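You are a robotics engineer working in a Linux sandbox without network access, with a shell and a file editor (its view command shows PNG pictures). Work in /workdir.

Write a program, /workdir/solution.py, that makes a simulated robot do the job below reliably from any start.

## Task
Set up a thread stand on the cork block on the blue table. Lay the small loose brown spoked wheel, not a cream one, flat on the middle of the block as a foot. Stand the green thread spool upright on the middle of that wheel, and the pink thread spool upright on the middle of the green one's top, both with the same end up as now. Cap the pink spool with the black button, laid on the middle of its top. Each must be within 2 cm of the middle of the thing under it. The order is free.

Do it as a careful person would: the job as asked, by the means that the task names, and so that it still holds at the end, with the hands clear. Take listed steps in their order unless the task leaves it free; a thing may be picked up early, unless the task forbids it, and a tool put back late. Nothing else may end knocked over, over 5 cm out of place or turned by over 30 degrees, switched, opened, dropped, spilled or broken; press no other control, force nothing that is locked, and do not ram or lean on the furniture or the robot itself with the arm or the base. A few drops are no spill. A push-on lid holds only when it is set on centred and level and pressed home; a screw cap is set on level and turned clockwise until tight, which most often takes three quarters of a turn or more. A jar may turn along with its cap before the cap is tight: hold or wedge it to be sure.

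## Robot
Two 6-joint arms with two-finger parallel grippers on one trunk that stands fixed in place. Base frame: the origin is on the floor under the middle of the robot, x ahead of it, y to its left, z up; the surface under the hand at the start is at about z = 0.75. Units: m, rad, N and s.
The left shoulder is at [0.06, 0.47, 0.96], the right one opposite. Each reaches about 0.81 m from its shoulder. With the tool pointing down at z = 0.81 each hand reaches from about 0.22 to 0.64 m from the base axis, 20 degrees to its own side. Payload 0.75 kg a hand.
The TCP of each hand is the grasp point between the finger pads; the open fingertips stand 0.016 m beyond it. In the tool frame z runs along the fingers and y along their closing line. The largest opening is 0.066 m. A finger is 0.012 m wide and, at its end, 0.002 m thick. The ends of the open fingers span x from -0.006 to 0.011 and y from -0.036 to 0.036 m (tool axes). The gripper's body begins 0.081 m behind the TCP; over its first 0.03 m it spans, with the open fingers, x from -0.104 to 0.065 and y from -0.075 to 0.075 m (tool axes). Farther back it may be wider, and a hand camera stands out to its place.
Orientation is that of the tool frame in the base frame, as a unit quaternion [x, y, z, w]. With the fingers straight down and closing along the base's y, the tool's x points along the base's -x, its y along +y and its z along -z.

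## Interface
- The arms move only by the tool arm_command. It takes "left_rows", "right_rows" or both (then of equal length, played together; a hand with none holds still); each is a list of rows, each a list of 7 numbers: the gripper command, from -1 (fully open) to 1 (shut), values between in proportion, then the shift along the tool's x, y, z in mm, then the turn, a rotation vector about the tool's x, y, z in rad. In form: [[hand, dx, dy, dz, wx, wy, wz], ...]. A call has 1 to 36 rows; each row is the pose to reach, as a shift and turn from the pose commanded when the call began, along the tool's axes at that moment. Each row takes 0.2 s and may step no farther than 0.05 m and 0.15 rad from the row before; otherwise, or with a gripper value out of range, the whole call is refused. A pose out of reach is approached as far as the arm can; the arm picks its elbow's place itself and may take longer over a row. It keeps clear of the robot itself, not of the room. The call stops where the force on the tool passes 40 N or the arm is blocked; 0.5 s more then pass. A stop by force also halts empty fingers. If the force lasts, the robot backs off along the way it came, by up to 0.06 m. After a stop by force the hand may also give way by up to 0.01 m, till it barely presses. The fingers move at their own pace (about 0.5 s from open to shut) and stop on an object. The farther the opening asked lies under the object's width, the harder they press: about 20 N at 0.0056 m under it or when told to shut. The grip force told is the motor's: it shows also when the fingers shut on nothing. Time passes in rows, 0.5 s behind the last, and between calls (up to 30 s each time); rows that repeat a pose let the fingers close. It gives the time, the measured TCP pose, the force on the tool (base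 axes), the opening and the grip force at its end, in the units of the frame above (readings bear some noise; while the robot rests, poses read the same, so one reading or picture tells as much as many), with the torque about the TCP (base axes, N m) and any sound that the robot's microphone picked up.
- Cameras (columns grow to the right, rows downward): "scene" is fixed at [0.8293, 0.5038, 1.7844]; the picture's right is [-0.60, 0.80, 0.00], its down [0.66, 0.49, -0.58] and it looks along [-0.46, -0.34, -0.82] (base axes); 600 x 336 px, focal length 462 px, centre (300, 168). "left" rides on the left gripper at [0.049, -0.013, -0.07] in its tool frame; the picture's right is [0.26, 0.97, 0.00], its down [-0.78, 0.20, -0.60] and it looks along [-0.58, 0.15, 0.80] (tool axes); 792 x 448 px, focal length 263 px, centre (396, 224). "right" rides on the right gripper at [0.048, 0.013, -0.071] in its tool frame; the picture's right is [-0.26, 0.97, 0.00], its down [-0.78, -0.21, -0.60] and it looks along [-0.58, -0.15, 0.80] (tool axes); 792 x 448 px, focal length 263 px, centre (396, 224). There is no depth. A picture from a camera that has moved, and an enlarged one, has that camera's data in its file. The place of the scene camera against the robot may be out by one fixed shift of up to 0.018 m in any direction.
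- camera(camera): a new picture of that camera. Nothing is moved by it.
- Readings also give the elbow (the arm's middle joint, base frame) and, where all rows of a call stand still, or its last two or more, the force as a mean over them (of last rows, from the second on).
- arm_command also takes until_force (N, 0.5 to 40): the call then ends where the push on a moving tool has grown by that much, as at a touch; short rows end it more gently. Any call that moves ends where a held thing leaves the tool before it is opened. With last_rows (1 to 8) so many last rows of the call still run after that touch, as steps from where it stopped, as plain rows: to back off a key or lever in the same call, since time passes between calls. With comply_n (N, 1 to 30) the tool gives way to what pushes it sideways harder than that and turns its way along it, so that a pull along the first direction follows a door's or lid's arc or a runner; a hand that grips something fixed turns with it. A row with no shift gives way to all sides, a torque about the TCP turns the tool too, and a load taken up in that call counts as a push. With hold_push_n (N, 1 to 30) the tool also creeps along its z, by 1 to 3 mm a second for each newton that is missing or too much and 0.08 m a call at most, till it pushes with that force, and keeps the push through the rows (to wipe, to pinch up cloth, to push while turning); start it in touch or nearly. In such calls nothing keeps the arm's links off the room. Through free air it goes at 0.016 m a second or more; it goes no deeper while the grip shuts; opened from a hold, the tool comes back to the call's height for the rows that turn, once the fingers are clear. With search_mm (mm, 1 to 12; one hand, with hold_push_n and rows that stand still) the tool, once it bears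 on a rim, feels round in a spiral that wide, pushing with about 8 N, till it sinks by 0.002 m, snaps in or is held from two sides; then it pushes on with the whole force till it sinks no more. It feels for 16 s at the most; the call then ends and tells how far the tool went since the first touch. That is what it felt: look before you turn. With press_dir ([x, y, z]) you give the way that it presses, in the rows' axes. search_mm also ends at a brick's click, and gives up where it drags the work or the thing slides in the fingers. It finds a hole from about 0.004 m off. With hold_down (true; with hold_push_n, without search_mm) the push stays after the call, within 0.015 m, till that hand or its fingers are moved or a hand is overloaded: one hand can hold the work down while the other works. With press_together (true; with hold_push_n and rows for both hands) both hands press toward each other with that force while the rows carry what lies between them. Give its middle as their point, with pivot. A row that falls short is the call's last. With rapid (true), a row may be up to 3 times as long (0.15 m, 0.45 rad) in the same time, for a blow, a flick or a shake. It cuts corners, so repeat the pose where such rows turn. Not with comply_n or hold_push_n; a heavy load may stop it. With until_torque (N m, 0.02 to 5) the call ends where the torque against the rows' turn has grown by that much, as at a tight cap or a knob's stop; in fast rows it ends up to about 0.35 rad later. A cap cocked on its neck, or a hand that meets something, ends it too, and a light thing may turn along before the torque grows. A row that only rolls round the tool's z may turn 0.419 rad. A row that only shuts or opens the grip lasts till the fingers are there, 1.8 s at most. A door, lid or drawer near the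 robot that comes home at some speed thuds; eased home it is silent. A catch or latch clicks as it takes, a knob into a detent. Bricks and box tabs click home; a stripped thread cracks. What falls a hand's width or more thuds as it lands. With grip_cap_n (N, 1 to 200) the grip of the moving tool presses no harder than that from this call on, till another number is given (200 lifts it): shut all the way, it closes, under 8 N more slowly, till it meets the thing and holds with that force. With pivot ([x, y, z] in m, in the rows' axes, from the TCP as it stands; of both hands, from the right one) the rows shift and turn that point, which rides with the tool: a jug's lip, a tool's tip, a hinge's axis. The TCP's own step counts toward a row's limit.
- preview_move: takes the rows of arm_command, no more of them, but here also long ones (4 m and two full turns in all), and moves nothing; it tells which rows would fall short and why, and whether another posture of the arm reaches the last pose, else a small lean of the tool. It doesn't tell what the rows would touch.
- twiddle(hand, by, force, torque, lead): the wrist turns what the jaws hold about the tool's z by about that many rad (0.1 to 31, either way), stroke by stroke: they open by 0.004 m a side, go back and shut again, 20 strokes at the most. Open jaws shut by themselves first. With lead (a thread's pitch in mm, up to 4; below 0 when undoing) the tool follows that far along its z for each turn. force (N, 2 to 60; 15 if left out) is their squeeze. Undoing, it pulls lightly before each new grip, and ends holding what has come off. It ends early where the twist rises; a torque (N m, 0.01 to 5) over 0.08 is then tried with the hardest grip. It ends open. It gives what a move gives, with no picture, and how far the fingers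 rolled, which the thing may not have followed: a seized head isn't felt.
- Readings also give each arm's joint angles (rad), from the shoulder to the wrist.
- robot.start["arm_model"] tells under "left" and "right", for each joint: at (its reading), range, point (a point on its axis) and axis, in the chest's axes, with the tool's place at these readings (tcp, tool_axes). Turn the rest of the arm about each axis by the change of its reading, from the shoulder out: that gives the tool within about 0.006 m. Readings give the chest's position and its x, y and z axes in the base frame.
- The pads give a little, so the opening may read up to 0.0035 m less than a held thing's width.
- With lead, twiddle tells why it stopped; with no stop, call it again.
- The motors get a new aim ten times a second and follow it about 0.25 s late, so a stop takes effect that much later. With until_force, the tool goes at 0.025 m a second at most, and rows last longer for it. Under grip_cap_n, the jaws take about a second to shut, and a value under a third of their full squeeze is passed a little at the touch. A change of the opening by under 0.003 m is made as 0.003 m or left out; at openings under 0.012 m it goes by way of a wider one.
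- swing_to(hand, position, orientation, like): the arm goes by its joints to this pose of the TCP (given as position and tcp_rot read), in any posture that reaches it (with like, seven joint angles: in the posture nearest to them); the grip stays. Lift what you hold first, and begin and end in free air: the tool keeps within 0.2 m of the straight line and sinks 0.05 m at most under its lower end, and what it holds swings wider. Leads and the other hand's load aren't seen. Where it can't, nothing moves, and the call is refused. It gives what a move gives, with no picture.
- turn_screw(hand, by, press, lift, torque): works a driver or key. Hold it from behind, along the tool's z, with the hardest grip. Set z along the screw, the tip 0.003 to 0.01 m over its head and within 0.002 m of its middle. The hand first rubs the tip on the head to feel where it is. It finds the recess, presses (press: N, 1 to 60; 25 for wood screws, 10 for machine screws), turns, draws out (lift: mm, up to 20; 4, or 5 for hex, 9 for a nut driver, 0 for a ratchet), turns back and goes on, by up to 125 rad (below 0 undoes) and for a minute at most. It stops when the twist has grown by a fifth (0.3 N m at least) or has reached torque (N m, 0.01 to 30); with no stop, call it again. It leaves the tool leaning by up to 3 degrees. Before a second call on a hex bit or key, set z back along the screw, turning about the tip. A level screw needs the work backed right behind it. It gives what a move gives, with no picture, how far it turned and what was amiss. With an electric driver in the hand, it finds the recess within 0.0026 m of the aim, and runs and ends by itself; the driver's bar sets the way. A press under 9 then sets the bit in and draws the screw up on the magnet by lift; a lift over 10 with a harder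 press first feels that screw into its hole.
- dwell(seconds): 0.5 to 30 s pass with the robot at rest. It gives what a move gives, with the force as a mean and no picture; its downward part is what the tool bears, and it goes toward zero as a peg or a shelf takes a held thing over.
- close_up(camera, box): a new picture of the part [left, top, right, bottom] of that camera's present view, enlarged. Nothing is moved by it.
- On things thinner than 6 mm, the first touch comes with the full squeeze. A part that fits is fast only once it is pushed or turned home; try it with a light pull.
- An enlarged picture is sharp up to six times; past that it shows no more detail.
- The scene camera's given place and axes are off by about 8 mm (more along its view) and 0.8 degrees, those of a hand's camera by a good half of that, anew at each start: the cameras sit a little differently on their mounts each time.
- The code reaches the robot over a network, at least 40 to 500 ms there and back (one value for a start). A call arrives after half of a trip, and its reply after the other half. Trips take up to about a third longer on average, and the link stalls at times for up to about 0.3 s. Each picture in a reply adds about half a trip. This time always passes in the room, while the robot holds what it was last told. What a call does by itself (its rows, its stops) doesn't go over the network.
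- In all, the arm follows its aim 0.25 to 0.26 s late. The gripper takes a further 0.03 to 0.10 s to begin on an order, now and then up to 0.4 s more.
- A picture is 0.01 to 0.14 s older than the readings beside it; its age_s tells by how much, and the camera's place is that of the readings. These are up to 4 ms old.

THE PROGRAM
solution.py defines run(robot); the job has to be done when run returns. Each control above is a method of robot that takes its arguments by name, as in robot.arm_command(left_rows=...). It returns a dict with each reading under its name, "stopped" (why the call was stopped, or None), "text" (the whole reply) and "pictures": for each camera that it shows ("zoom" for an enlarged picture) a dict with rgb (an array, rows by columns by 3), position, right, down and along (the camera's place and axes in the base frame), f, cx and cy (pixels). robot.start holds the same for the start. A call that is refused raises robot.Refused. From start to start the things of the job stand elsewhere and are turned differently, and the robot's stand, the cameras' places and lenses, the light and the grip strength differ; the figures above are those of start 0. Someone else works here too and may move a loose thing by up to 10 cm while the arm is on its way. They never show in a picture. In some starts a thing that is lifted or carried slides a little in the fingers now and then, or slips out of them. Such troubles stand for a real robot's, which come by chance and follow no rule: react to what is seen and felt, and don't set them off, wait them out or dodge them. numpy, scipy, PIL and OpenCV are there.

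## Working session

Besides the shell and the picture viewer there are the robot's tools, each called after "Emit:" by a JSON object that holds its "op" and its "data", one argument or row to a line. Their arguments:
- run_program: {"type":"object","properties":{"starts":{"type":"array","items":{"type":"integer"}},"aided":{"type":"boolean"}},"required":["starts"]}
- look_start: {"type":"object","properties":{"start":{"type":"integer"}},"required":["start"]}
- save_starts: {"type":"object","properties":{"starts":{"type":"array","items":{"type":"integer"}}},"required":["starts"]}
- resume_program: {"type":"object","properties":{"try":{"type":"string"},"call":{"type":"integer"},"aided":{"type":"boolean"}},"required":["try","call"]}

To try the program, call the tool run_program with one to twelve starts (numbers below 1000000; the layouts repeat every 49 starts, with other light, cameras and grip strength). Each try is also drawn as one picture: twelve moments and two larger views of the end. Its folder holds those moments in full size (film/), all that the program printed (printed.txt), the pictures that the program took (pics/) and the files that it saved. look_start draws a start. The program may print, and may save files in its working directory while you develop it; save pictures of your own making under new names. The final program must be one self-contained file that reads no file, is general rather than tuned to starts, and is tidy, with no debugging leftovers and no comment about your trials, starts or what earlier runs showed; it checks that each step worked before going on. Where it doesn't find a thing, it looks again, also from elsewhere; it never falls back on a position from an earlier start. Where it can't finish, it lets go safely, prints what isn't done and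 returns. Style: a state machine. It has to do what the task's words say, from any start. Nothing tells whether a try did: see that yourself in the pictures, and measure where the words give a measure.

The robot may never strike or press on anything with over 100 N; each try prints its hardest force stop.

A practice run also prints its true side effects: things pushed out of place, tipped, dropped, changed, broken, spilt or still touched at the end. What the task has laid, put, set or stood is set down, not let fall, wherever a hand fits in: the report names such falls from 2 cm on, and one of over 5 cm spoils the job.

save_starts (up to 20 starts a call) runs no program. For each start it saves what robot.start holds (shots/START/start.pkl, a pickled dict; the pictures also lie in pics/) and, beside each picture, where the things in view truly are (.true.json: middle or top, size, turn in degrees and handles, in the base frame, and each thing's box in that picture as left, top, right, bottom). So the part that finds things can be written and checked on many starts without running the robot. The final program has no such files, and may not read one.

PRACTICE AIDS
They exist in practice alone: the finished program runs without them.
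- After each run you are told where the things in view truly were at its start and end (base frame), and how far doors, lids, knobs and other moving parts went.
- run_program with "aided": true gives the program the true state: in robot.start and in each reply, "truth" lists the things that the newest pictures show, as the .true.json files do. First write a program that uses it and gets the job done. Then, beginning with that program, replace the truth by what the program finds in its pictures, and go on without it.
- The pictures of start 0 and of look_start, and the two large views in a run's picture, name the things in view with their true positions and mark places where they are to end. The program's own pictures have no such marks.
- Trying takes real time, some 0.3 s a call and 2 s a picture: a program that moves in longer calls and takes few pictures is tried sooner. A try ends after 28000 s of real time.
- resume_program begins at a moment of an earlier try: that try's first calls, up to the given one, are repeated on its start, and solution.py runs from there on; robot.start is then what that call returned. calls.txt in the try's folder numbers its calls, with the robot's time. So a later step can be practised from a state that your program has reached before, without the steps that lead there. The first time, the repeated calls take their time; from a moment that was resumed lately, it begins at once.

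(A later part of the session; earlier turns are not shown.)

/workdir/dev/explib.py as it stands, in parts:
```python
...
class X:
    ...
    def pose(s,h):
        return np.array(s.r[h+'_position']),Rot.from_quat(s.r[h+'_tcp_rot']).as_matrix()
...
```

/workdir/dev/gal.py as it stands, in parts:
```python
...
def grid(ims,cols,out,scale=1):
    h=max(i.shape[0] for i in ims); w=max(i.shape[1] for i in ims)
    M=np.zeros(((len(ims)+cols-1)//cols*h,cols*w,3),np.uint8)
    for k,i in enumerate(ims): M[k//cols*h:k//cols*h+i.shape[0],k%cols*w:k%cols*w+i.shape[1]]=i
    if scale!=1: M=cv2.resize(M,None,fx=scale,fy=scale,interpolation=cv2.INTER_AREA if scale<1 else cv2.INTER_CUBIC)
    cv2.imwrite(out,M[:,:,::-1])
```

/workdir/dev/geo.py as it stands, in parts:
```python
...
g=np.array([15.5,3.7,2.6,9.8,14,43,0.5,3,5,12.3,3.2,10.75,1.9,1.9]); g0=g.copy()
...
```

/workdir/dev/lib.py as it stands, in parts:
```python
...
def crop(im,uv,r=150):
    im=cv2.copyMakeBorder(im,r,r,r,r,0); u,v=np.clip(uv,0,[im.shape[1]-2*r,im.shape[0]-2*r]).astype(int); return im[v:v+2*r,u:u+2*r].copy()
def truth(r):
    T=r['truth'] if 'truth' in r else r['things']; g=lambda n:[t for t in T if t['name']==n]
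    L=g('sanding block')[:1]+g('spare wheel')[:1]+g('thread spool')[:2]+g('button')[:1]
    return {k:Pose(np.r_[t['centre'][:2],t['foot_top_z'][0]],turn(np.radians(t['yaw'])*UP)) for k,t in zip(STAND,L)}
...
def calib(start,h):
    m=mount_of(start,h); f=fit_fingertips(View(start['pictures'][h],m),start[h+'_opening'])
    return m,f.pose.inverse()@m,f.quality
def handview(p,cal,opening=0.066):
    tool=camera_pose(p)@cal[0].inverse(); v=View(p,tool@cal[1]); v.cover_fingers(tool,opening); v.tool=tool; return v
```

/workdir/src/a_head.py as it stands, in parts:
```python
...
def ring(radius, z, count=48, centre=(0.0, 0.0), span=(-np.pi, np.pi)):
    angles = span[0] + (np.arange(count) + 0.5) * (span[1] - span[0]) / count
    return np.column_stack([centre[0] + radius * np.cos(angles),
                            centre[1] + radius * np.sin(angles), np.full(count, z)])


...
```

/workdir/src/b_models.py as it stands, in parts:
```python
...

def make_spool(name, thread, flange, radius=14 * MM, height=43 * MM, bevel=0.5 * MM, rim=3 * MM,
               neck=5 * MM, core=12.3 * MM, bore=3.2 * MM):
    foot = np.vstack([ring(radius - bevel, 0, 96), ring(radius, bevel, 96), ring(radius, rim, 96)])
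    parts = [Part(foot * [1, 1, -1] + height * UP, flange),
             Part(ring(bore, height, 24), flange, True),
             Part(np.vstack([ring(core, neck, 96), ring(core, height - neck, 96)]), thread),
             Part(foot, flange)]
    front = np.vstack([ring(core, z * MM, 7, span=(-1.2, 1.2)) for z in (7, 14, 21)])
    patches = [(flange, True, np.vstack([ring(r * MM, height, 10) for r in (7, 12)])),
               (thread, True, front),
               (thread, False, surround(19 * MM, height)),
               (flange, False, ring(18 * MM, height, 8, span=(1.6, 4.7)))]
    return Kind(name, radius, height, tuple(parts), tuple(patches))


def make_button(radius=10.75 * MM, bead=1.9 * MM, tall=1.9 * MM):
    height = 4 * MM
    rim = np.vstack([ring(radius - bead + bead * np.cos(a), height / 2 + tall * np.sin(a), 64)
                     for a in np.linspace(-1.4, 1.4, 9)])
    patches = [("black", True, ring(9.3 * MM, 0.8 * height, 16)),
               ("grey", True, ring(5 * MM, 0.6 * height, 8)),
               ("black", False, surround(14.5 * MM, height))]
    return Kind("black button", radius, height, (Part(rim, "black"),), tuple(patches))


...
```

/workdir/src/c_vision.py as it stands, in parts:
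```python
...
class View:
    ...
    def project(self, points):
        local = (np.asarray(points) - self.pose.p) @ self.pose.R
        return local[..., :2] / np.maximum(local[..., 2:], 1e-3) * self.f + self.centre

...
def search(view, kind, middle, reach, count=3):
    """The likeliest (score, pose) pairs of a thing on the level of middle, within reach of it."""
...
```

```bash
cd /workdir && cat src/c_vision.py
```

```text
# ----------------------------------------------------------------------------- vision

def above(value, limit, softness):
    return 0.5 + 0.5 * np.tanh((value - limit) / (2 * softness))


def likeness(rgb, colour):
    """How well each pixel matches a named colour, from 0 to 1."""
    r, g, b = np.moveaxis(np.asarray(rgb, np.float32) + 8, -1, 0)
    red, blue, light = np.log(r / g), np.log(b / g), (r + g + b) / 3
    if colour == "blue":
        return above(blue - red, 0.5, 0.08) * above(blue, 0.1, 0.04) * above(-red, 0.2, 0.05)
    if colour == "green":
        return above(-red, 0.3, 0.06) * above(-blue, -0.03, 0.04)
    if colour == "pink":
        return above(red, 0.18, 0.04) * above(-red, -0.9, 0.06) * above(blue, 0.0, 0.04)
    if colour == "tan":
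        return above(red - blue, 0.2, 0.05) * above(-red, -0.7, 0.06) * above(-blue, 0.02, 0.03)
    if colour == "brown":
        return (above(red, 0.3, 0.03) * above(-red, -0.8, 0.06) * above(-blue, 0.0, 0.06)
                * above(r, 55, 8))
    grey = (above(-np.abs(red + 0.05), -0.25, 0.04) * above(-np.abs(blue - 0.08), -0.27, 0.04))
    if colour == "white":
        return grey * above(light, 70, 8) * above(-red, -0.15, 0.03)
    if colour == "black":
        return grey * above(-light, -115, 10)
    return grey


class View:
    """A picture and the pose of its camera. blind marks pixels that the hand covers."""

    def __init__(self, picture, pose):
        self.rgb = np.asarray(picture["rgb"])
        self.f = picture["f"]
        self.centre = np.array([picture["cx"], picture["cy"]])
        self.size = np.array(self.rgb.shape[1::-1])
        self.pose = pose
        self.blind = np.zeros(self.rgb.shape[:2], np.uint8)
        self.maps = {}

    @cached_property
    def smooth(self):
        return cv2.GaussianBlur(self.rgb.astype(np.float32), (0, 0), 0.7)

    def project(self, points):
        local = (np.asarray(points) - self.pose.p) @ self.pose.R
        return local[..., :2] / np.maximum(local[..., 2:], 1e-3) * self.f + self.centre

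    def scale(self, point):
        """Pixels per metre at a point."""
        return self.f / max((point - self.pose.p) @ self.pose.R[:, 2], 0.02)

    def cover(self, points, margin=0.0):
        hull = cv2.convexHull(np.clip(self.project(points), -9000, 9000).astype(np.int32))
        cv2.fillConvexPoly(self.blind, hull, 1)
        cv2.polylines(self.blind, [hull], True, 1, max(1, int(2 * margin)))

    def cover_fingers(self, tool, opening):
        for side in (-1, 1):
            shape = [finger_section(side, opening, rise) for rise in (0, 25 * MM, 60 * MM)]
            self.cover(tool.apply(np.vstack(shape)), 0.6 * MM * self.scale(tool.p))
            bulge = [finger_section(side, opening + grow, rise) * [1.4, 1, 1]
                     for grow in (0, 22 * MM) for rise in (34 * MM, 62 * MM)]
            self.cover(tool.apply(np.vstack(bulge)))

    def lookup(self, image, pixels):
        """Values of an image at pixels, and whether these are in sight."""
        index = np.clip(pixels, 0, self.size - 1).astype(int)
        inside = np.all((pixels >= 0) & (pixels < self.size), axis=-1)
        at = index[..., 1], index[..., 0]
        return image[at], inside & (self.blind[at] == 0)

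    def sees(self, pixels):
        return self.lookup(self.blind, pixels)[1]

    def colour_map(self, colour, scale):
        """Likeness of every pixel; scale (pixels per metre) sets the grain of 'speckled'."""
        if colour not in self.maps:
            if colour == "speckled":
                grain = max(0.6, 0.4 * MM * scale)
                light = np.log(self.smooth[..., 0] + 8)
                detail = (cv2.GaussianBlur(light, (0, 0), grain)
                          - cv2.GaussianBlur(light, (0, 0), 3 * grain))
                rough = cv2.GaussianBlur(np.minimum(np.abs(detail), 0.04), (0, 0), 4 * grain)
                self.maps[colour] = above(rough, 0.009, 0.002)
            else:
                self.maps[colour] = likeness(self.smooth, colour)
        return self.maps[colour]


def camera_pose(picture):
    axes = np.column_stack([picture["right"], picture["down"], picture["along"]])
    return Pose(np.array(picture["position"], float), Rotation.from_matrix(axes).as_matrix())


def match(view, kind, places, yaws):
    """How well the colours agree with the thing standing at each of these places."""
    cos, sin = np.cos(yaws)[:, None], np.sin(yaws)[:, None]
    scale = view.scale(places.mean(axis=0))
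    score = np.ones(len(places))
    for colour, wanted, points in kind.patches:
        x, y, z = points.T
        offsets = np.stack([cos * x - sin * y, sin * x + cos * y, z + 0 * cos], axis=-1)
        values, seen = view.lookup(view.colour_map(colour, scale),
                                   view.project(places[:, None] + offsets))
        values = values if wanted else 1 - values
        share = np.where(seen, values, 0.4 if wanted else 0.7).mean(axis=1)
        score *= share if wanted else 0.25 + 0.75 * share
        score *= (not wanted) | (seen.mean(axis=1) > 0.25)
    return score


def search(view, kind, middle, reach, count=3):
    """The likeliest (score, pose) pairs of a thing on the level of middle, within reach of it."""
    step = (7 if kind is BLOCK else 2.5) * MM
    axes = [np.arange(-r, r + step / 2, step) for r in np.broadcast_to(reach, 2)]
    places = middle + np.stack(np.meshgrid(*axes, [0.0]), axis=-1).reshape(-1, 3)
    colour = kind.patches[0][0]
    near_colour = cv2.dilate(view.colour_map(colour, 1.0), np.ones((3, 3)))
    probes = view.project(places[:, None] + kind.patches[0][2][::3])
    values, seen = view.lookup(near_colour, probes)
    places = places[(values * seen).mean(axis=1) > 0.25]
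    if not len(places):
        return []
    if kind is BLOCK:
        turns = np.arange(0, np.pi, np.pi / 18)
        yaws, places = np.tile(turns, len(places)), np.repeat(places, len(turns), axis=0)
    else:
        yaws = np.arctan2(*(view.pose.p - places)[:, 1::-1].T)
    scores = np.concatenate([match(view, kind, places[i:i + 4000], yaws[i:i + 4000])
                             for i in range(0, len(places), 4000)])
    found = []
    while len(found) < count and scores.max() > 0.12:
        best = scores.argmax()
        found.append((float(scores[best]), Pose(places[best], turn(yaws[best] * UP))))
        scores[np.linalg.norm(places - places[best], axis=1) < 0.7 * kind.radius] = 0
    return found


def outline(view, kind, pose, spacing):
    """Visible outline of a thing: its own-frame points, normals in the picture, part numbers."""
    points, normals, owners = [], [], []
    hidden = np.zeros_like(view.blind)
    for number, part in enumerate(kind.parts):
        pixels = np.clip(view.project(pose.apply(part.points)), -9000, 9000)
        order = cv2.convexHull(pixels.astype(np.float32), returnPoints=False)[:, 0]
        order = np.append(order, order[0])
        sides = np.diff(pixels[order], axis=0)
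        along = np.append(0, np.cumsum(np.linalg.norm(sides, axis=1)))
        stops = np.arange(spacing / 2, along[-1], spacing)
        side = np.searchsorted(along, stops) - 1
        normal = unit(sides[side] @ [[0, -1], [1, 0]])
        own = np.column_stack([np.interp(stops, along, c) for c in part.points[order].T])
        covered, seen = view.lookup(hidden, view.project(pose.apply(own)))
        keep = seen & (part.hole | (covered == 0))
        points.append(own[keep])
        normals.append(-normal[keep] if part.hole else normal[keep])
        owners.append(np.full(keep.sum(), number))
        if not part.hole:
            polygon = pixels[order].astype(np.int32)
            cv2.fillConvexPoly(hidden, polygon, 1)
            cv2.polylines(hidden, [polygon], True, 1, max(3, int(spacing)))
    return np.vstack(points), np.vstack(normals), np.concatenate(owners)


def profiles(view, pixels, normals, reach):
    """Colours along the normals, at every half pixel."""
    steps = np.arange(-np.ceil(reach), np.ceil(reach) + 0.25, 0.5)
    at = (pixels[:, None] + steps[:, None] * normals[:, None] - 0.5).astype(np.float32)
    return steps, cv2.remap(view.smooth, at[..., 0], at[..., 1], cv2.INTER_LINEAR,
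                            borderMode=cv2.BORDER_REPLICATE)


def peaks(steps, strength, weight):
    """Where each profile's weighted strength peaks, refined between samples, and the index."""
    rows = np.arange(len(strength))
    summit = np.zeros(strength.shape, bool)
    summit[:, 1:-1] = ((strength[:, 1:-1] >= strength[:, :-2])
                       & (strength[:, 1:-1] >= strength[:, 2:]))
    best = np.clip((strength * weight * summit).argmax(axis=1), 1, strength.shape[1] - 2)
    a, b, c = (strength[rows, best + k] for k in (-1, 0, 1))
    offset = np.clip(0.5 * (a - c) / np.minimum(a - 2 * b + c, -1e-6), -1, 1)
    return steps[best] + 0.5 * offset, (rows, best)


def colour_borders(view, pixels, normals, colours, reach, depth):
    """Offsets along the normals at which each colour ends, and how clearly it does."""
    steps, rgb = profiles(view, pixels, normals, reach + depth)
    like = np.zeros(rgb.shape[:2], np.float32)
    for colour in set(colours):
        like[colours == colour] = likeness(rgb[colours == colour], colour)
    k = int(2 * depth)
    inner, outer = like[:, :-2 * k], like[:, 2 * k:]
    strength = np.linalg.norm(rgb[:, k + 2:2 - k] - rgb[:, k - 2:-k - 2], axis=-1)
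    steps = steps[k:-k]
    weight = (0.05 + inner) * (1.2 - outer) * np.exp(-0.5 * (steps / reach) ** 2)
    offsets, at = peaks(steps, strength, weight)
    return offsets, np.clip(strength[at] / 20, 0, 1) * inner[at] * (1 - 0.8 * outer[at])


def align(view, pose, prior, slack, points, normals, targets, weights, tolerance):
    """Move a pose so that its points meet the edges; slack is how far it may leave the prior."""
    for _ in range(5):
        arms = points @ pose.R.T
        local = (pose.p + arms - view.pose.p) @ view.pose.R
        errors = np.sum((view.project(pose.p + arms) - targets) * normals, axis=1)
        inward = -np.sum(normals * local[:, :2], axis=1) / local[:, 2]
        pull = np.column_stack([normals, inward]) * (view.f / local[:, 2:]) @ view.pose.R.T
        jacobian = np.hstack([pull, np.cross(arms, pull)])
        trust = weights / (1 + (errors / tolerance) ** 2) ** 2 / (3 * tolerance) ** 2
        drift = np.append(pose.p - prior.p, turn_of(pose.R @ prior.R.T))
        information = jacobian.T @ (trust[:, None] * jacobian) + np.diag(1 / slack ** 2)
        step = np.linalg.solve(information, -jacobian.T @ (trust * errors) - drift / slack ** 2)
        pose = Pose(pose.p + step[:3], turn(step[3:]) @ pose.R)
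    return pose, np.abs(errors) < 1.5 * tolerance, np.sqrt(np.diag(np.linalg.inv(information)))


def spoke_angle(view, pose):
    """The turn about its axis that brings the wheel model's holes onto the seen ones."""
    points = ring(9.8 * MM, WHEEL.height, 72)
    light, seen = view.lookup(view.smooth[..., 0], view.project(pose.apply(points)))
    light = (light - np.median(light)) * seen
    return np.angle(np.sum(light * np.exp(6j * np.arctan2(points[:, 1], points[:, 0])))) / 6


@dataclass(frozen=True, eq=False)
class Fit:
    pose: Pose
    quality: float
    spread: np.ndarray


def fit(view, kind, guess, height_slack=15 * MM, tilt_slack=0.06, reach=4 * MM):
    """Fit a thing's outline to the picture. quality is the share of it that was found."""
    slack = np.array([0.05, 0.05, height_slack, tilt_slack, tilt_slack, 0.3])
    scale = view.scale(guess.p + guess.R[:, 2] * kind.height)
    colours = np.array([part.colour for part in kind.parts])
    finest = max(1.5, (0.7 if kind is BLOCK else 0.3) * MM * scale)
    pose, quality, spread = guess, 0.0, slack
    for stage, window in enumerate(np.geomspace(max(reach * scale, finest), finest, 7)):
        if kind is WHEEL and stage == 2:
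            spin = turn(spoke_angle(view, pose) * pose.R[:, 2])
            pose, guess = Pose(pose.p, spin @ pose.R), Pose(guess.p, spin @ guess.R)
        points, normals, owners = outline(view, kind, pose, max(1.5, 0.04 * kind.radius * scale))
        if len(points) < 20:
            return Fit(pose, 0.0, slack)
        pixels = view.project(pose.apply(points))
        offsets, clear = colour_borders(view, pixels, normals, colours[owners], window + 0.5,
                                        max(2.0, 0.9 * MM * scale))
        if kind is WHEEL and stage < 2:
            clear[owners > 1] = 0
        targets = pixels + offsets[:, None] * normals
        pose, close, spread = align(view, pose, guess, slack, points, normals, targets, clear,
                                    0.45 * window)
        quality = float(np.mean(close & (clear > 0.15)))
    return Fit(pose, quality, spread)


def fit_fingertips(view, opening):
    """The tool's pose in the frame of the view, from the outline of the two fingertips."""
    points, normals = [], []
    for side in (-1, 1):
        end = finger_section(side, opening, 0)
        chain = [finger_section(side, opening, 18 * MM)[0], *end[:3],
                 finger_section(side, opening, 22 * MM)[2]]
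        for a, b, count in zip(chain, chain[1:], (16, 2, 12, 16)):
            points.append(a + np.linspace(0.15, 0.85, count)[:, None] * (b - a))
            direction = unit(view.project(b) - view.project(a))
            normals.append(np.tile(side * direction @ [[0, 1], [-1, 0]], (count, 1)))
    points, normals = np.vstack(points), np.vstack(normals)
    scale = view.scale(TIP_Z * UP)
    light = cv2.GaussianBlur(view.smooth[..., 2], (0, 0), 0.5 * MM * scale)
    across, along = np.arange(-13, 13.1, 0.6) * MM, np.arange(-12, 12.1, 2) * MM
    best, pose = -1.0, None
    for depth in along:
        shifts = np.stack(np.meshgrid(across, across, [depth]), -1).reshape(-1, 3) @ view.pose.R.T
        pixels, gap = view.project(points + shifts[:, None]), 0.7 * MM * scale * normals
        contrast = view.lookup(light, pixels + gap)[0] - view.lookup(light, pixels - gap)[0]
        scores = np.tanh(contrast / 40).mean(axis=1)
        if scores.max() > best:
            best, pose = scores.max(), Pose(shifts[scores.argmax()])
    slack = np.array([0.03, 0.03, 0.03, 0.006, 0.006, 0.006])
    for window in np.array([1.5, 1.0, 0.6, 0.4, 0.3]) * MM * scale:
        pixels = view.project(pose.apply(points))
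        steps, rgb = profiles(view, pixels, normals, window + 2)
        strength = rgb[:, 4:, 2] - rgb[:, :-4, 2]
        offsets, at = peaks(steps[2:-2], strength, 1.0)
        clear = np.clip(strength[at] / 20, 0, 1) * view.sees(pixels)
        pose, close, spread = align(view, pose, Pose(np.zeros(3)), slack, points, normals,
                                    pixels + offsets[:, None] * normals, clear, 0.3 * window)
    return Fit(pose, float(np.mean(close & (clear > 0.3))), spread)
```

```bash
cd /workdir && cat dev/lib.py dev/kin.py dev/explib.py dev/exp2.py dev/exp3.py dev/geo.py
```

```text
import glob,pickle,json,sys,time
for _f in sorted(glob.glob('/workdir/src/*.py')): exec(compile(open(_f).read(),_f,'exec'))
sys.path.insert(0,'/workdir/dev')
from gal import grid
np.set_printoptions(precision=2,suppress=True,linewidth=190)
def draw(view,kind,pose,im=None,col=(255,255,0)):
    im=view.rgb.copy() if im is None else im
    pts,n,o=outline(view,kind,pose,5)
    for u in view.project(pose.apply(pts)): cv2.circle(im,(int(u[0]*16-8),int(u[1]*16-8)),12,col,-1,cv2.LINE_AA,4)
    return im
def crop(im,uv,r=150):
    im=cv2.copyMakeBorder(im,r,r,r,r,0); u,v=np.clip(uv,0,[im.shape[1]-2*r,im.shape[0]-2*r]).astype(int); return im[v:v+2*r,u:u+2*r].copy()
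def truth(r):
    T=r['truth'] if 'truth' in r else r['things']; g=lambda n:[t for t in T if t['name']==n]
    L=g('sanding block')[:1]+g('spare wheel')[:1]+g('thread spool')[:2]+g('button')[:1]
    return {k:Pose(np.r_[t['centre'][:2],t['foot_top_z'][0]],turn(np.radians(t['yaw'])*UP)) for k,t in zip(STAND,L)}
def mount_of(start,h):
    tool=Pose(np.array(start[h+'_position']),Rotation.from_quat(start[h+'_tcp_rot']).as_matrix())
    return tool.inverse()@camera_pose(start['pictures'][h])
def calib(start,h):
    m=mount_of(start,h); f=fit_fingertips(View(start['pictures'][h],m),start[h+'_opening'])
    return m,f.pose.inverse()@m,f.quality
def handview(p,cal,opening=0.066):
    tool=camera_pose(p)@cal[0].inverse(); v=View(p,tool@cal[1]); v.cover_fingers(tool,opening); v.tool=tool; return v
import numpy as np
from scipy.spatial.transform import Rotation as Rot
J6=[0,1,3,4,5,6]
class Kin:
    def __init__(s,start,h):
        m=start['arm_model'][h]
        c=np.array(start['chest position']); A=np.array(start['chest axes']).T
        s.at=np.array(m['at'])[J6]; s.pt=np.array(m['point'])[J6]@A.T+c
        s.ax=np.array(m['axis'])[J6]@A.T; s.ax/=np.linalg.norm(s.ax,axis=1)[:,None]
        s.tcp=A@np.array(m['tcp'])+c
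        s.R=Rot.from_matrix(A@np.array(m['tool_axes']).T).as_matrix()
        s.range=np.array(m['range'])[J6]
    def fk(s,q,jac=False):
        R=np.eye(3); t=np.zeros(3); ax=[];pt=[]
        Rs=Rot.from_rotvec(s.ax*(q-s.at)[:,None]).as_matrix()
        for i in range(6):
            ax.append(R@s.ax[i]); pt.append(R@s.pt[i]+t)
            t=t+R@(s.pt[i]-Rs[i]@s.pt[i]); R=R@Rs[i]
        p=R@s.tcp+t
        if not jac: return p,R@s.R
        ax=np.array(ax)
        return p,R@s.R,np.vstack([np.cross(ax,p-np.array(pt)).T,ax.T])
    def ik(s,p,R,q):
        q=np.array(q,float)
        for i in range(60):
            p0,R0,J=s.fk(q,True)
            e=np.r_[p-p0,Rot.from_matrix(R@R0.T).as_rotvec()]
            if np.abs(e).max()<1e-7: break
            d=np.linalg.solve(J.T@J+1e-7*np.eye(6),J.T@e)
            q+=d*min(1,0.3/np.abs(d).max())
        return q
import numpy as np, pickle, time
from scipy.spatial.transform import Rotation as Rot
SH={'left':np.array([0.06,0.47]),'right':np.array([0.06,-0.47])}
def ori(psi,lean):
    return (Rot.from_euler('z',psi)*Rot.from_euler('y',-lean)).as_matrix()@np.diag([-1.,1,-1])
def az(h,p): d=np.asarray(p[:2])-SH[h]; return np.arctan2(d[1],d[0])
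class X:
    def __init__(s,robot):
        s.robot=robot; s.r=robot.start; s.log=[('start',{},robot.start)]; s.g={'left':-1,'right':-1}; s.tag=None
        s.cmd={h:s.pose(h) for h in SH}
    def call(s,name,**kw):
        try: r=getattr(s.robot,name)(**kw)
        except s.robot.Refused as e:
            print('refused',name,e); return None
        if 'left_position' in r: s.r=r
        s.log.append((name,dict(kw,tag=s.tag,cmd=dict(s.cmd)),r))
        if r['stopped']: print('stopped',name,r['stopped'])
        return r
    def pose(s,h):
        return np.array(s.r[h+'_position']),Rot.from_quat(s.r[h+'_tcp_rot']).as_matrix()
    def rel(s,h,dp,dR=np.eye(3),step=0.03,hold=1,**kw):
        p,R=s.cmd[h]
        d=R.T@dp*1000; w=R.T@Rot.from_matrix(dR).as_rotvec()
        n=int(max(1,np.ceil(np.linalg.norm(dp)/step),np.ceil(np.linalg.norm(w)/0.12)))
        rows=[[s.g[h],*(d*k/n),*(w*k/n)] for k in range(1,n+1)]
        rows+= [rows[-1]]*hold
        s.cmd[h]=(p+dp,dR@R)
        return s.call('arm_command',**{h+'_rows':[[float(v) for v in r] for r in rows]},**kw)
    def goto(s,h,p,R,it=1,**kw):
        for i in range(it):
            p0,R0=s.pose(h)
            s.rel(h,np.asarray(p)-p0,R@R0.T,**kw)
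    def cam(s,c): return s.call('camera',camera=c)['pictures'][c]
    def zoom(s,c,box): return s.call('close_up',camera=c,box=[float(b) for b in box])['pictures']['zoom']
    def truth(s,name): return [np.array(t['centre']) for t in s.robot.start['truth'] if t['name']==name]
    def save(s): pickle.dump(s.log,open('log.pkl','wb'))
def run(robot):
    x=X(robot); h='left'
    W=x.truth('spare wheel')[0]
    x.goto('right',[0.3,-0.45,1.05],ori(0,0))
    rng=np.random.default_rng(0)
    a=az(h,W)
    x.tag='wide'
    for dpsi,lean,z,back in [(0,0,0.95,0.03),(0,0,0.88,0.03),(0.6,0,0.88,0.03),(1.2,0,0.88,0.03),(-0.6,0,0.88,0.03),(0,0.3,0.88,0.07),(0,0.55,0.88,0.1),(0.5,0.4,0.88,0.08),(-0.5,0.4,0.88,0.08),(0,-0.3,0.9,-0.02),(0,0,0.86,0.03)]:
        psi=a+dpsi
        p=np.r_[W[:2]+back*np.array([np.cos(psi),np.sin(psi)])*(-1),z]
        p[:2]+=0.0
        x.goto(h,p,ori(psi,lean)); x.cam(h)
    x.tag='small'
    u=np.array([np.cos(a),np.sin(a),0]); v=np.array([-u[1],u[0],0]); w=np.array([0,0,1.])
    for d in (u,v,w):
        for sgn in (1,-1):
            for k in range(5):
                x.rel(h,d*sgn*0.004,hold=0); x.call('dwell',seconds=0.5); x.cam(h)
    x.save()
def proj(pic,P):
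    q=np.array([pic['right'],pic['down'],pic['along']])@(np.asarray(P)-pic['position'])
    return np.array([q[0]/q[2]*pic['f']+pic['cx'],q[1]/q[2]*pic['f']+pic['cy']]),q[2]
def run(robot):
    x=X(robot)
    T=[x.truth('spare wheel')[0],*x.truth('thread spool')[:2],x.truth('button')[0],x.truth('sanding block')[0]]
    sc=robot.start['pictures']['scene']
    for h in SH:
        x.call('swing_to',hand=h,position=[0.36,SH[h][1],1.08],orientation=[0,1,0,0])
        x.cmd[h]=(np.array([0.36,SH[h][1],1.08]),ori(0,0))
    x.tag='scene'; x.cam('scene')
    for P in T:
        uv,_=proj(sc,P); uv=np.clip(uv,[50,28],[550,308]); x.zoom('scene',[uv[0]-50,uv[1]-28,uv[0]+50,uv[1]+28])
    for i,P in enumerate(T):
        h=min(SH,key=lambda h:np.linalg.norm(P[:2]-SH[h]))
        r=np.linalg.norm(P[:2]-SH[h]); a=az(h,P)
        lean=float(np.clip(np.arcsin(np.clip((r-0.52)/0.2,0,1)),0.0,0.6))
        R=ori(a,lean)
        top=np.r_[P[:2],2*P[2]-0.75]
        x.tag=('go',i)
        x.goto(h,top-R[:,2]*0.1+[0,0,0.06],R)
        for d in (0.1,0.055):
            p=top-R[:,2]*d+R[:,0]*0.03*(d/0.1)
            p[2]=max(p[2],0.83)
            x.goto(h,p,R,it=2)
            x.tag=('look',i,h,d)
            pic=x.cam(h); uv,_=proj(pic,top); uv=np.clip(uv,[132,75],[660,373])
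            x.zoom(h,[uv[0]-132,uv[1]-74.67,uv[0]+132,uv[1]+74.67])
        if i==0:
            x.goto(h,x.pose(h)[0]+[0,0,0.05],R)
            for g in (-1,-0.5,0,0.5,1,-1):
                x.g[h]=g; x.rel(h,np.zeros(3)); x.tag=('fing',h,g); x.zoom(h,[264,110,528,259.33])
        x.tag='away'
        x.goto(h,x.pose(h)[0]+[0,0,0.08],R)
        x.call('swing_to',hand=h,position=[0.36,SH[h][1],1.08],orientation=[0,1,0,0])
        x.cmd[h]=(np.array([0.36,SH[h][1],1.08]),ori(0,0))
    x.save()
from lib import *
from scipy.optimize import least_squares
order=[WHEEL,GREEN,PINK,BUTTON,BLOCK]
def build(g):
    g=g*MM
    return [make_wheel(*g[:4]),make_spool('g','green','tan',*g[4:11]),make_spool('p','pink','white',*g[4:11]),make_button(*g[11:14])]
g=np.array([15.5,3.7,2.6,9.8,14,43,0.5,3,5,12.3,3.2,10.75,1.9,1.9]); g0=g.copy()
data=[]
for j,s in enumerate((1,3,12,21)):
    log=pickle.load(open(f'/workdir/runs/006_start{s}/log.pkl','rb')); T=truth(log[0][2]); i=0
    cal={h:calib(log[0][2],h) for h in ('left','right')}; print([c[2] for c in cal.values()])
    for n,kw,r in log:
        if n=='close_up':
            p=r['pictures']['zoom']
            if kw['tag']=='scene': v=View(p,camera_pose(p)); k=i; i+=1; sc=j
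            elif kw['tag'][0]=='look': v=handview(p,cal[kw['tag'][2]]); k=kw['tag'][1]; sc=-1
            else: continue
            if k==4: continue
            c=search(v,order[k],T[order[k]].p,0.035)
            if not c: continue
            f=fit(v,order[k],c[0][1],height_slack=0.012)
            if f.quality>0.55 and (s,k,sc)!=(21,1,3): data.append([v,k,sc,f.pose,T[order[k]].p])
print(len(data))
def dist(v,part,pose,t):
    px=v.project(pose.apply(part.points)); o=cv2.convexHull(px.astype(np.float32),returnPoints=False)[:,0]
    a=px[o]; n=unit((np.roll(a,-1,0)-a)@[[0,-1],[1,0]])
    return (t@n.T-(a*n).sum(1)).max(1)
for it,win in enumerate((5,3,2)):
    K=build(g); obs=[]
    for d in data:
        v,k,sc,pose,_=d; kind=K[k]; scale=v.scale(pose.p)
        if it: pose=d[3]=fit(v,kind,pose,height_slack=0.012,reach=1*MM).pose
        pts,nr,ow=outline(v,kind,pose,4); px=v.project(pose.apply(pts))
        off,cl=colour_borders(v,px,nr,np.array([p.colour for p in kind.parts])[ow],win,max(2,0.9*MM*scale))
        obs.append([(px+off[:,None]*nr)[(ow==q)&(cl>0.3)] for q in range(len(kind.parts))])
    n=len(data)
    def res(x,parts=False):
        K=build(x[:14]); out=[]; cams=x[14:38].reshape(4,6); P=x[38:].reshape(n,6); pri=[]
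        for d,o,y in zip(data,obs,P):
            v,k,sc,pose,tp=d
            if sc<0: ps=Pose(pose.p+y[:3]*MM,turn(y[3:]*0.01)@pose.R); pri.append(y*0.01)
            else:
                yaw=np.arctan2(pose.R[1,0],pose.R[0,0]); c=cams[sc]
                ps=Pose(tp+y[:3]*MM,turn(UP*(yaw+y[5]*0.01))); pri.append(y*[1.5,1.5,10,1,1,0.01])
                ps=Pose(v.pose.p+c[:3]*MM,turn(c[3:]*0.01))@Pose(ps.p-v.pose.p,ps.R)
            out.append([dist(v,p,ps,t) for p,t in zip(K[k].parts,o)])
        if parts: return out
        return np.concatenate([np.concatenate(o) for o in out]+pri+[cams.ravel()*0.01,(x[:14]-g0)*0.5])
    x=np.r_[g,np.zeros(24+6*n)] if it==0 else np.r_[x[:38],np.zeros(6*n)]
    from scipy.sparse import lil_matrix
    o=res(x,True); m=len(res(x)); S=lil_matrix((m,len(x))); a=0
    for i,q in enumerate(o):
        b=a+sum(map(len,q)); S[a:b,:38]=1; S[a:b,38+6*i:44+6*i]=1; a=b
    for i in range(n): S[a:a+6,38+6*i:44+6*i]=1; a+=6
    S[a:,:38]=1
    from scipy.optimize._numdiff import approx_derivative,group_columns
    gr=group_columns(S)
    jac=lambda x:approx_derivative(res,x,method='2-point',abs_step=0.01,sparsity=(S,gr)).toarray()
    if it==0: x=least_squares(res,x,jac,max_nfev=6).x
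    r=least_squares(res,x,jac,loss='cauchy',f_scale=win/4,max_nfev=12); x=r.x; g=x[:14]
    print(g,np.median(np.abs(r.fun)),np.percentile(np.abs(r.fun),90),flush=True)
print(x[14:38].reshape(4,6))
for d,o in zip(data,res(x,True)): print(d[1],d[2],[(round(float(np.median(q)),2),round(float(np.median(np.abs(q))),2)) for q in o[:4] if len(q)])
```

View /workdir/start0/pics/000_scene.png

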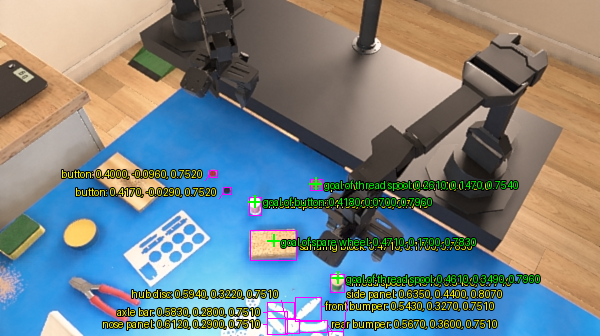

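View /workdir/start0/pics/000_right.png

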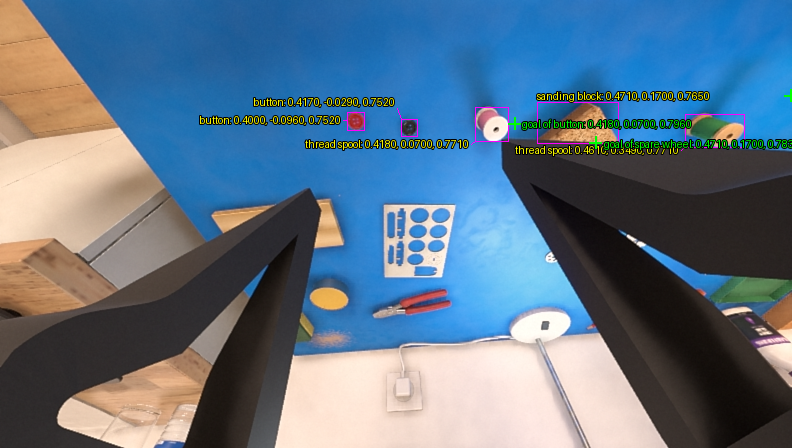

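```bash
cd /workdir && cat dev/t1.py dev/gal.py dev/summ.py; ls view | head -50; ls runs/006_start1 runs/005_start10
```

```text
from lib import *
ims=[]
order=[WHEEL,GREEN,PINK,BUTTON,BLOCK]
for s in (1,3,12,21):
    log=pickle.load(open(f'/workdir/runs/006_start{s}/log.pkl','rb')); T=truth(log[0][2])
    for n,kw,r in log:
        if n=='camera' and kw['tag'][0]=='look':
            p=r['pictures'][kw['tag'][2]]; v=View(p,camera_pose(p)); k=order[kw['tag'][1]]
            t=time.time(); c=search(v,k,T[k].p,0.12); t=time.time()-t
        if n=='close_up' and kw['tag'][0]=='look':
            if not c: print(s,k.name,'none'); continue
            f0=fit(v,k,c[0][1],reach=(8 if k is BLOCK else 4)*MM)
            p=r['pictures']['zoom']; z=View(p,camera_pose(p)); t2=time.time(); f=fit(z,k,f0.pose,reach=2*MM) if k is not BLOCK else f0;t2=time.time()-t2
            print(s,k.name,[round(a[0],2) for a in c],'q %.2f %.2f'%(f0.quality,f.quality),'err',(f0.pose.p-T[k].p)*1000,(f.pose.p-T[k].p)*1000,'tilt',np.degrees(f0.pose.R[:2,2]),np.degrees(f.pose.R[:2,2]),'sd',f.spread[2]*1000//0.01/100,np.degrees(f.spread[3:5]),'%.2f %.2f'%(t,t2))
            if k is BLOCK: z=v
            if kw['tag'][3]==0.055: ims.append(crop(draw(z,k,f.pose),z.project(f.pose.p+UP*k.height/2),160))
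grid(ims,5,'/workdir/view/m0.png',1.15)
import pickle,sys,cv2,numpy as np
def grid(ims,cols,out,scale=1):
    h=max(i.shape[0] for i in ims); w=max(i.shape[1] for i in ims)
    M=np.zeros(((len(ims)+cols-1)//cols*h,cols*w,3),np.uint8)
    for k,i in enumerate(ims): M[k//cols*h:k//cols*h+i.shape[0],k%cols*w:k%cols*w+i.shape[1]]=i
    if scale!=1: M=cv2.resize(M,None,fx=scale,fy=scale,interpolation=cv2.INTER_AREA if scale<1 else cv2.INTER_CUBIC)
    cv2.imwrite(out,M[:,:,::-1])
import json,pickle,glob,sys
for s in range(40):
    th={}
    allt=[]
    for c in ['scene','left','right']:
        d=json.load(open(f'shots/{s}/pics/000_{c}.true.json'))
        for t in d['things']:
            k=(t['name'],tuple(t['centre']))
            e=th.setdefault(k,dict(t,vis=''))
            if 'box' in t: e['vis']+=c[0]
    d=pickle.load(open(f'shots/{s}/start.pkl','rb'))
    print(s,'L',d['left_position'],'R',d['right_position'],'scene',d['pictures']['scene']['position'],d['pictures']['scene']['f'],d['pictures']['left']['f'])
    for (n,c),t in th.items():
        if n in('spare wheel','sanding block','thread spool','button'):
            print('    ',n,c,t['size'],t['yaw'],t['vis'])
    print('     others:',sorted(set(n for n,c in th)-{'spare wheel','sanding block','thread spool','button'}))
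m0.png
m1.png
m2.png
runs/005_start10:
calls.txt
film
film.png
log.pkl
pics
printed.txt
solution.py

runs/006_start1:
calls.txt
film
film.png
log.pkl
pics
printed.txt
solution.py
```

```bash
cd /workdir/dev && cat > t2.py <<'EOF'
from lib import *
ims=[]
order=[WHEEL,GREEN,PINK,BUTTON,BLOCK]
for s in (1,3,12):
    log=pickle.load(open(f'/workdir/runs/006_start{s}/log.pkl','rb')); T=truth(log[0][2])
    cal={h:calib(log[0][2],h) for h in ('left','right')}
    for n,kw,r in log:
        if n=='close_up' and kw['tag'][0]=='look' and kw['tag'][3]==0.055 and kw['tag'][1]<4:
            k=order[kw['tag'][1]]
            z=handview(r['pictures']['zoom'],cal[kw['tag'][2]])
            c=search(z,k,T[k].p,0.035)
            f=fit(z,k,c[0][1])
            rr=170 if k.height>0.01 else 110
            ims.append(cv2.resize(crop(z.rgb,z.project(f.pose.p+UP*k.height/2),rr),(380,380),interpolation=cv2.INTER_CUBIC))
grid(ims,4,'/workdir/view/m0.png',1)
EOF
python t2.py
```

```text
(no output)
```

View /workdir/view/m0.png

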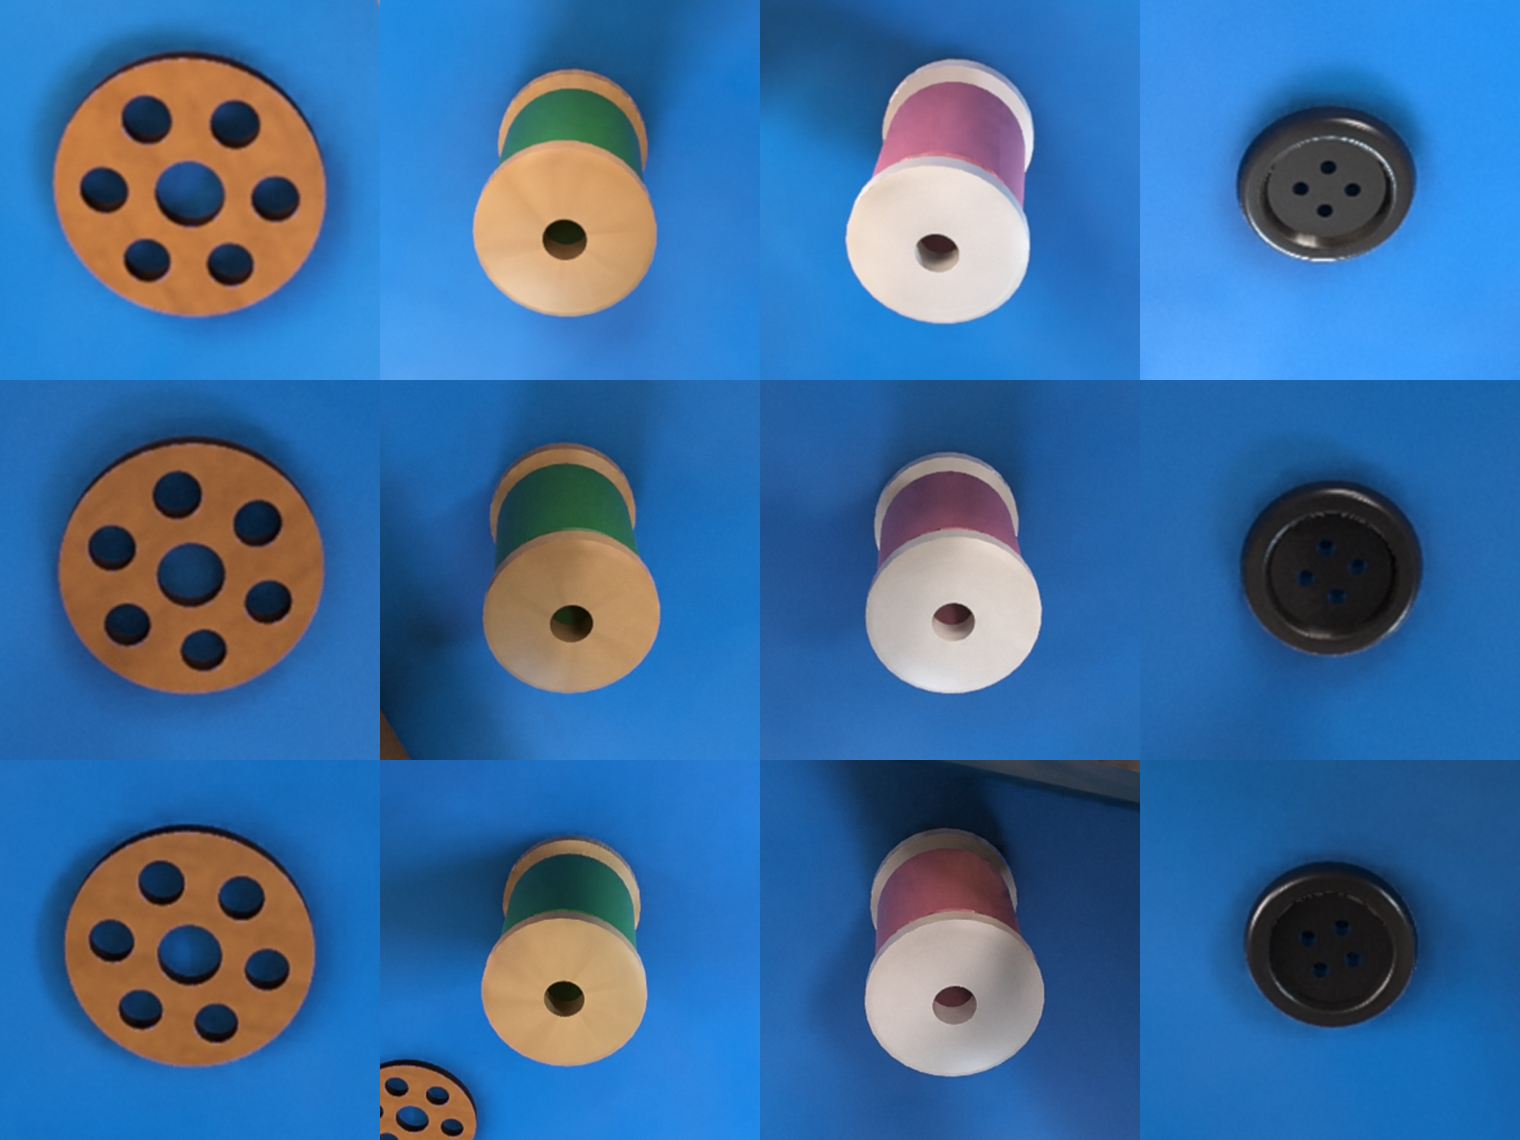

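```bash
cd /workdir/dev && python - <<'EOF'
import json
for s in (0,1,5,17,33):
    d=json.load(open(f'/workdir/shots/{s}/pics/000_scene.true.json'))
    print([(t['name'],t['size'],t['foot_top_z']) for t in d['things'] if t['name'] in('spare wheel','sanding block','thread spool','button')])
EOF
python - <<'EOF'
import re
s=open('/workdir/src/b_models.py').read()
s=s.replace("bevel=0.5 * MM, rim=3 * MM,\n","bevel=0.5 * MM, drop=0.5 * MM, rim=3 * MM,\n").replace("ring(radius, bevel, 96)","ring(radius, drop, 96)")
s=s.replace("def make_button(radius=10.75 * MM, bead=1.9 * MM, tall=1.9 * MM):","def make_button(radius=10.75 * MM, bead=1.9 * MM, tall=1.9 * MM, mid=2 * MM):").replace("height / 2 + tall * np.sin(a)","mid + tall * np.sin(a)")
open('/workdir/src/b_models.py','w').write(s)
s=open('/workdir/dev/geo.py').read()
s=s.replace("*g[4:11]","*g[4:12]").replace("make_button(*g[11:14])","make_button(*g[12:16])")
s=s.replace("g=np.array([15.5,3.7,2.6,9.8,14,43,0.5,3,5,12.3,3.2,10.75,1.9,1.9])","g=np.array([15.3,3.9,2.7,9.66,14,43,0.6,0.6,2.5,5,12.6,3.4,10.6,1.7,1.7,2.0])")
s=s.replace("x[:14]","x[:16]").replace("x[14:38]","x[16:40]").replace("x[38:]","x[40:]").replace("x[:38]","x[:40]").replace(":38]",":40]").replace("38+6*i:44+6*i","40+6*i:46+6*i")
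s=s.replace("(x[:16]-g0)*0.5","(x[:16]-g0)*np.array([1,1,1,1,3,15,8,8,6,2,1,1,3,15,15,15.])")
open('/workdir/dev/geo.py','w').write(s)
EOF
time python geo.py | head -12
```

```text
[('spare wheel', [0.031, 0.031, 0.003], [0.75, 0.753]), ('sanding block', [0.11, 0.062, 0.03], [0.75, 0.78]), ('thread spool', [0.028, 0.028, 0.043], [0.75, 0.793]), ('thread spool', [0.028, 0.028, 0.043], [0.75, 0.793]), ('button', [0.022, 0.021, 0.004], [0.75, 0.754]), ('button', [0.022, 0.021, 0.004], [0.75, 0.754])]
[('spare wheel', [0.031, 0.031, 0.003], [0.75, 0.753]), ('sanding block', [0.11, 0.062, 0.03], [0.75, 0.78]), ('thread spool', [0.028, 0.028, 0.043], [0.75, 0.793]), ('thread spool', [0.028, 0.028, 0.043], [0.75, 0.793]), ('button', [0.022, 0.021, 0.004], [0.75, 0.754]), ('button', [0.022, 0.021, 0.004], [0.75, 0.754])]
[('spare wheel', [0.031, 0.031, 0.003], [0.75, 0.753]), ('sanding block', [0.11, 0.062, 0.03], [0.75, 0.78]), ('thread spool', [0.028, 0.028, 0.043], [0.75, 0.793]), ('thread spool', [0.028, 0.028, 0.043], [0.75, 0.793]), ('button', [0.022, 0.021, 0.004], [0.75, 0.754]), ('button', [0.022, 0.021, 0.004], [0.75, 0.754])]
[('spare wheel', [0.031, 0.031, 0.003], [0.75, 0.753]), ('sanding block', [0.11, 0.062, 0.03], [0.75, 0.78]), ('thread spool', [0.028, 0.028, 0.043], [0.75, 0.793]), ('thread spool', [0.028, 0.028, 0.043], [0.75, 0.793]), ('button', [0.022, 0.021, 0.004], [0.75, 0.754]), ('button', [0.022, 0.021, 0.004], [0.75, 0.754])]
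[('spare wheel', [0.031, 0.031, 0.003], [0.75, 0.753]), ('sanding block', [0.11, 0.062, 0.03], [0.75, 0.78]), ('thread spool', [0.028, 0.028, 0.043], [0.75, 0.793]), ('thread spool', [0.028, 0.028, 0.043], [0.75, 0.793]), ('button', [0.022, 0.021, 0.004], [0.75, 0.754]), ('button', [0.022, 0.021, 0.004], [0.75, 0.754])]
[0.967391304347826, 0.967391304347826]
[0.8695652173913043, 0.9347826086956522]
[0.9782608695652174, 0.9891304347826086]
[0.967391304347826, 0.9347826086956522]
44
[15.45  3.96  2.74  9.76 14.15 43.4   1.03  4.04  1.07  7.75 12.77  3.42 10.47  1.7   1.72  2.  ] 0.14509146216352065 0.684298477798302
[15.46  3.96  2.74  9.75 14.14 43.5   1.07  4.06  1.09  7.89 12.74  3.43 10.47  1.71  1.69  1.95] 0.1318546386161188 0.6042233236644847
[15.45  3.97  2.74  9.75 14.14 43.54  1.11  4.08  1.11  7.9  12.72  3.43 10.47  1.71  1.68  1.91] 0.12398902943250789 0.4957943426212411
[[-14.79  12.23  -9.69   1.02   0.24   0.98]
 [  6.6    5.27  -5.51  -0.01   1.09  -0.47]
 [ -1.78  -7.8  -24.96  -0.48   0.4    1.56]
 [  1.17  -6.34   2.3    0.22   0.65   1.93]]
real	1m28.236s
user	1m35.340s
sys	0m4.089s
```

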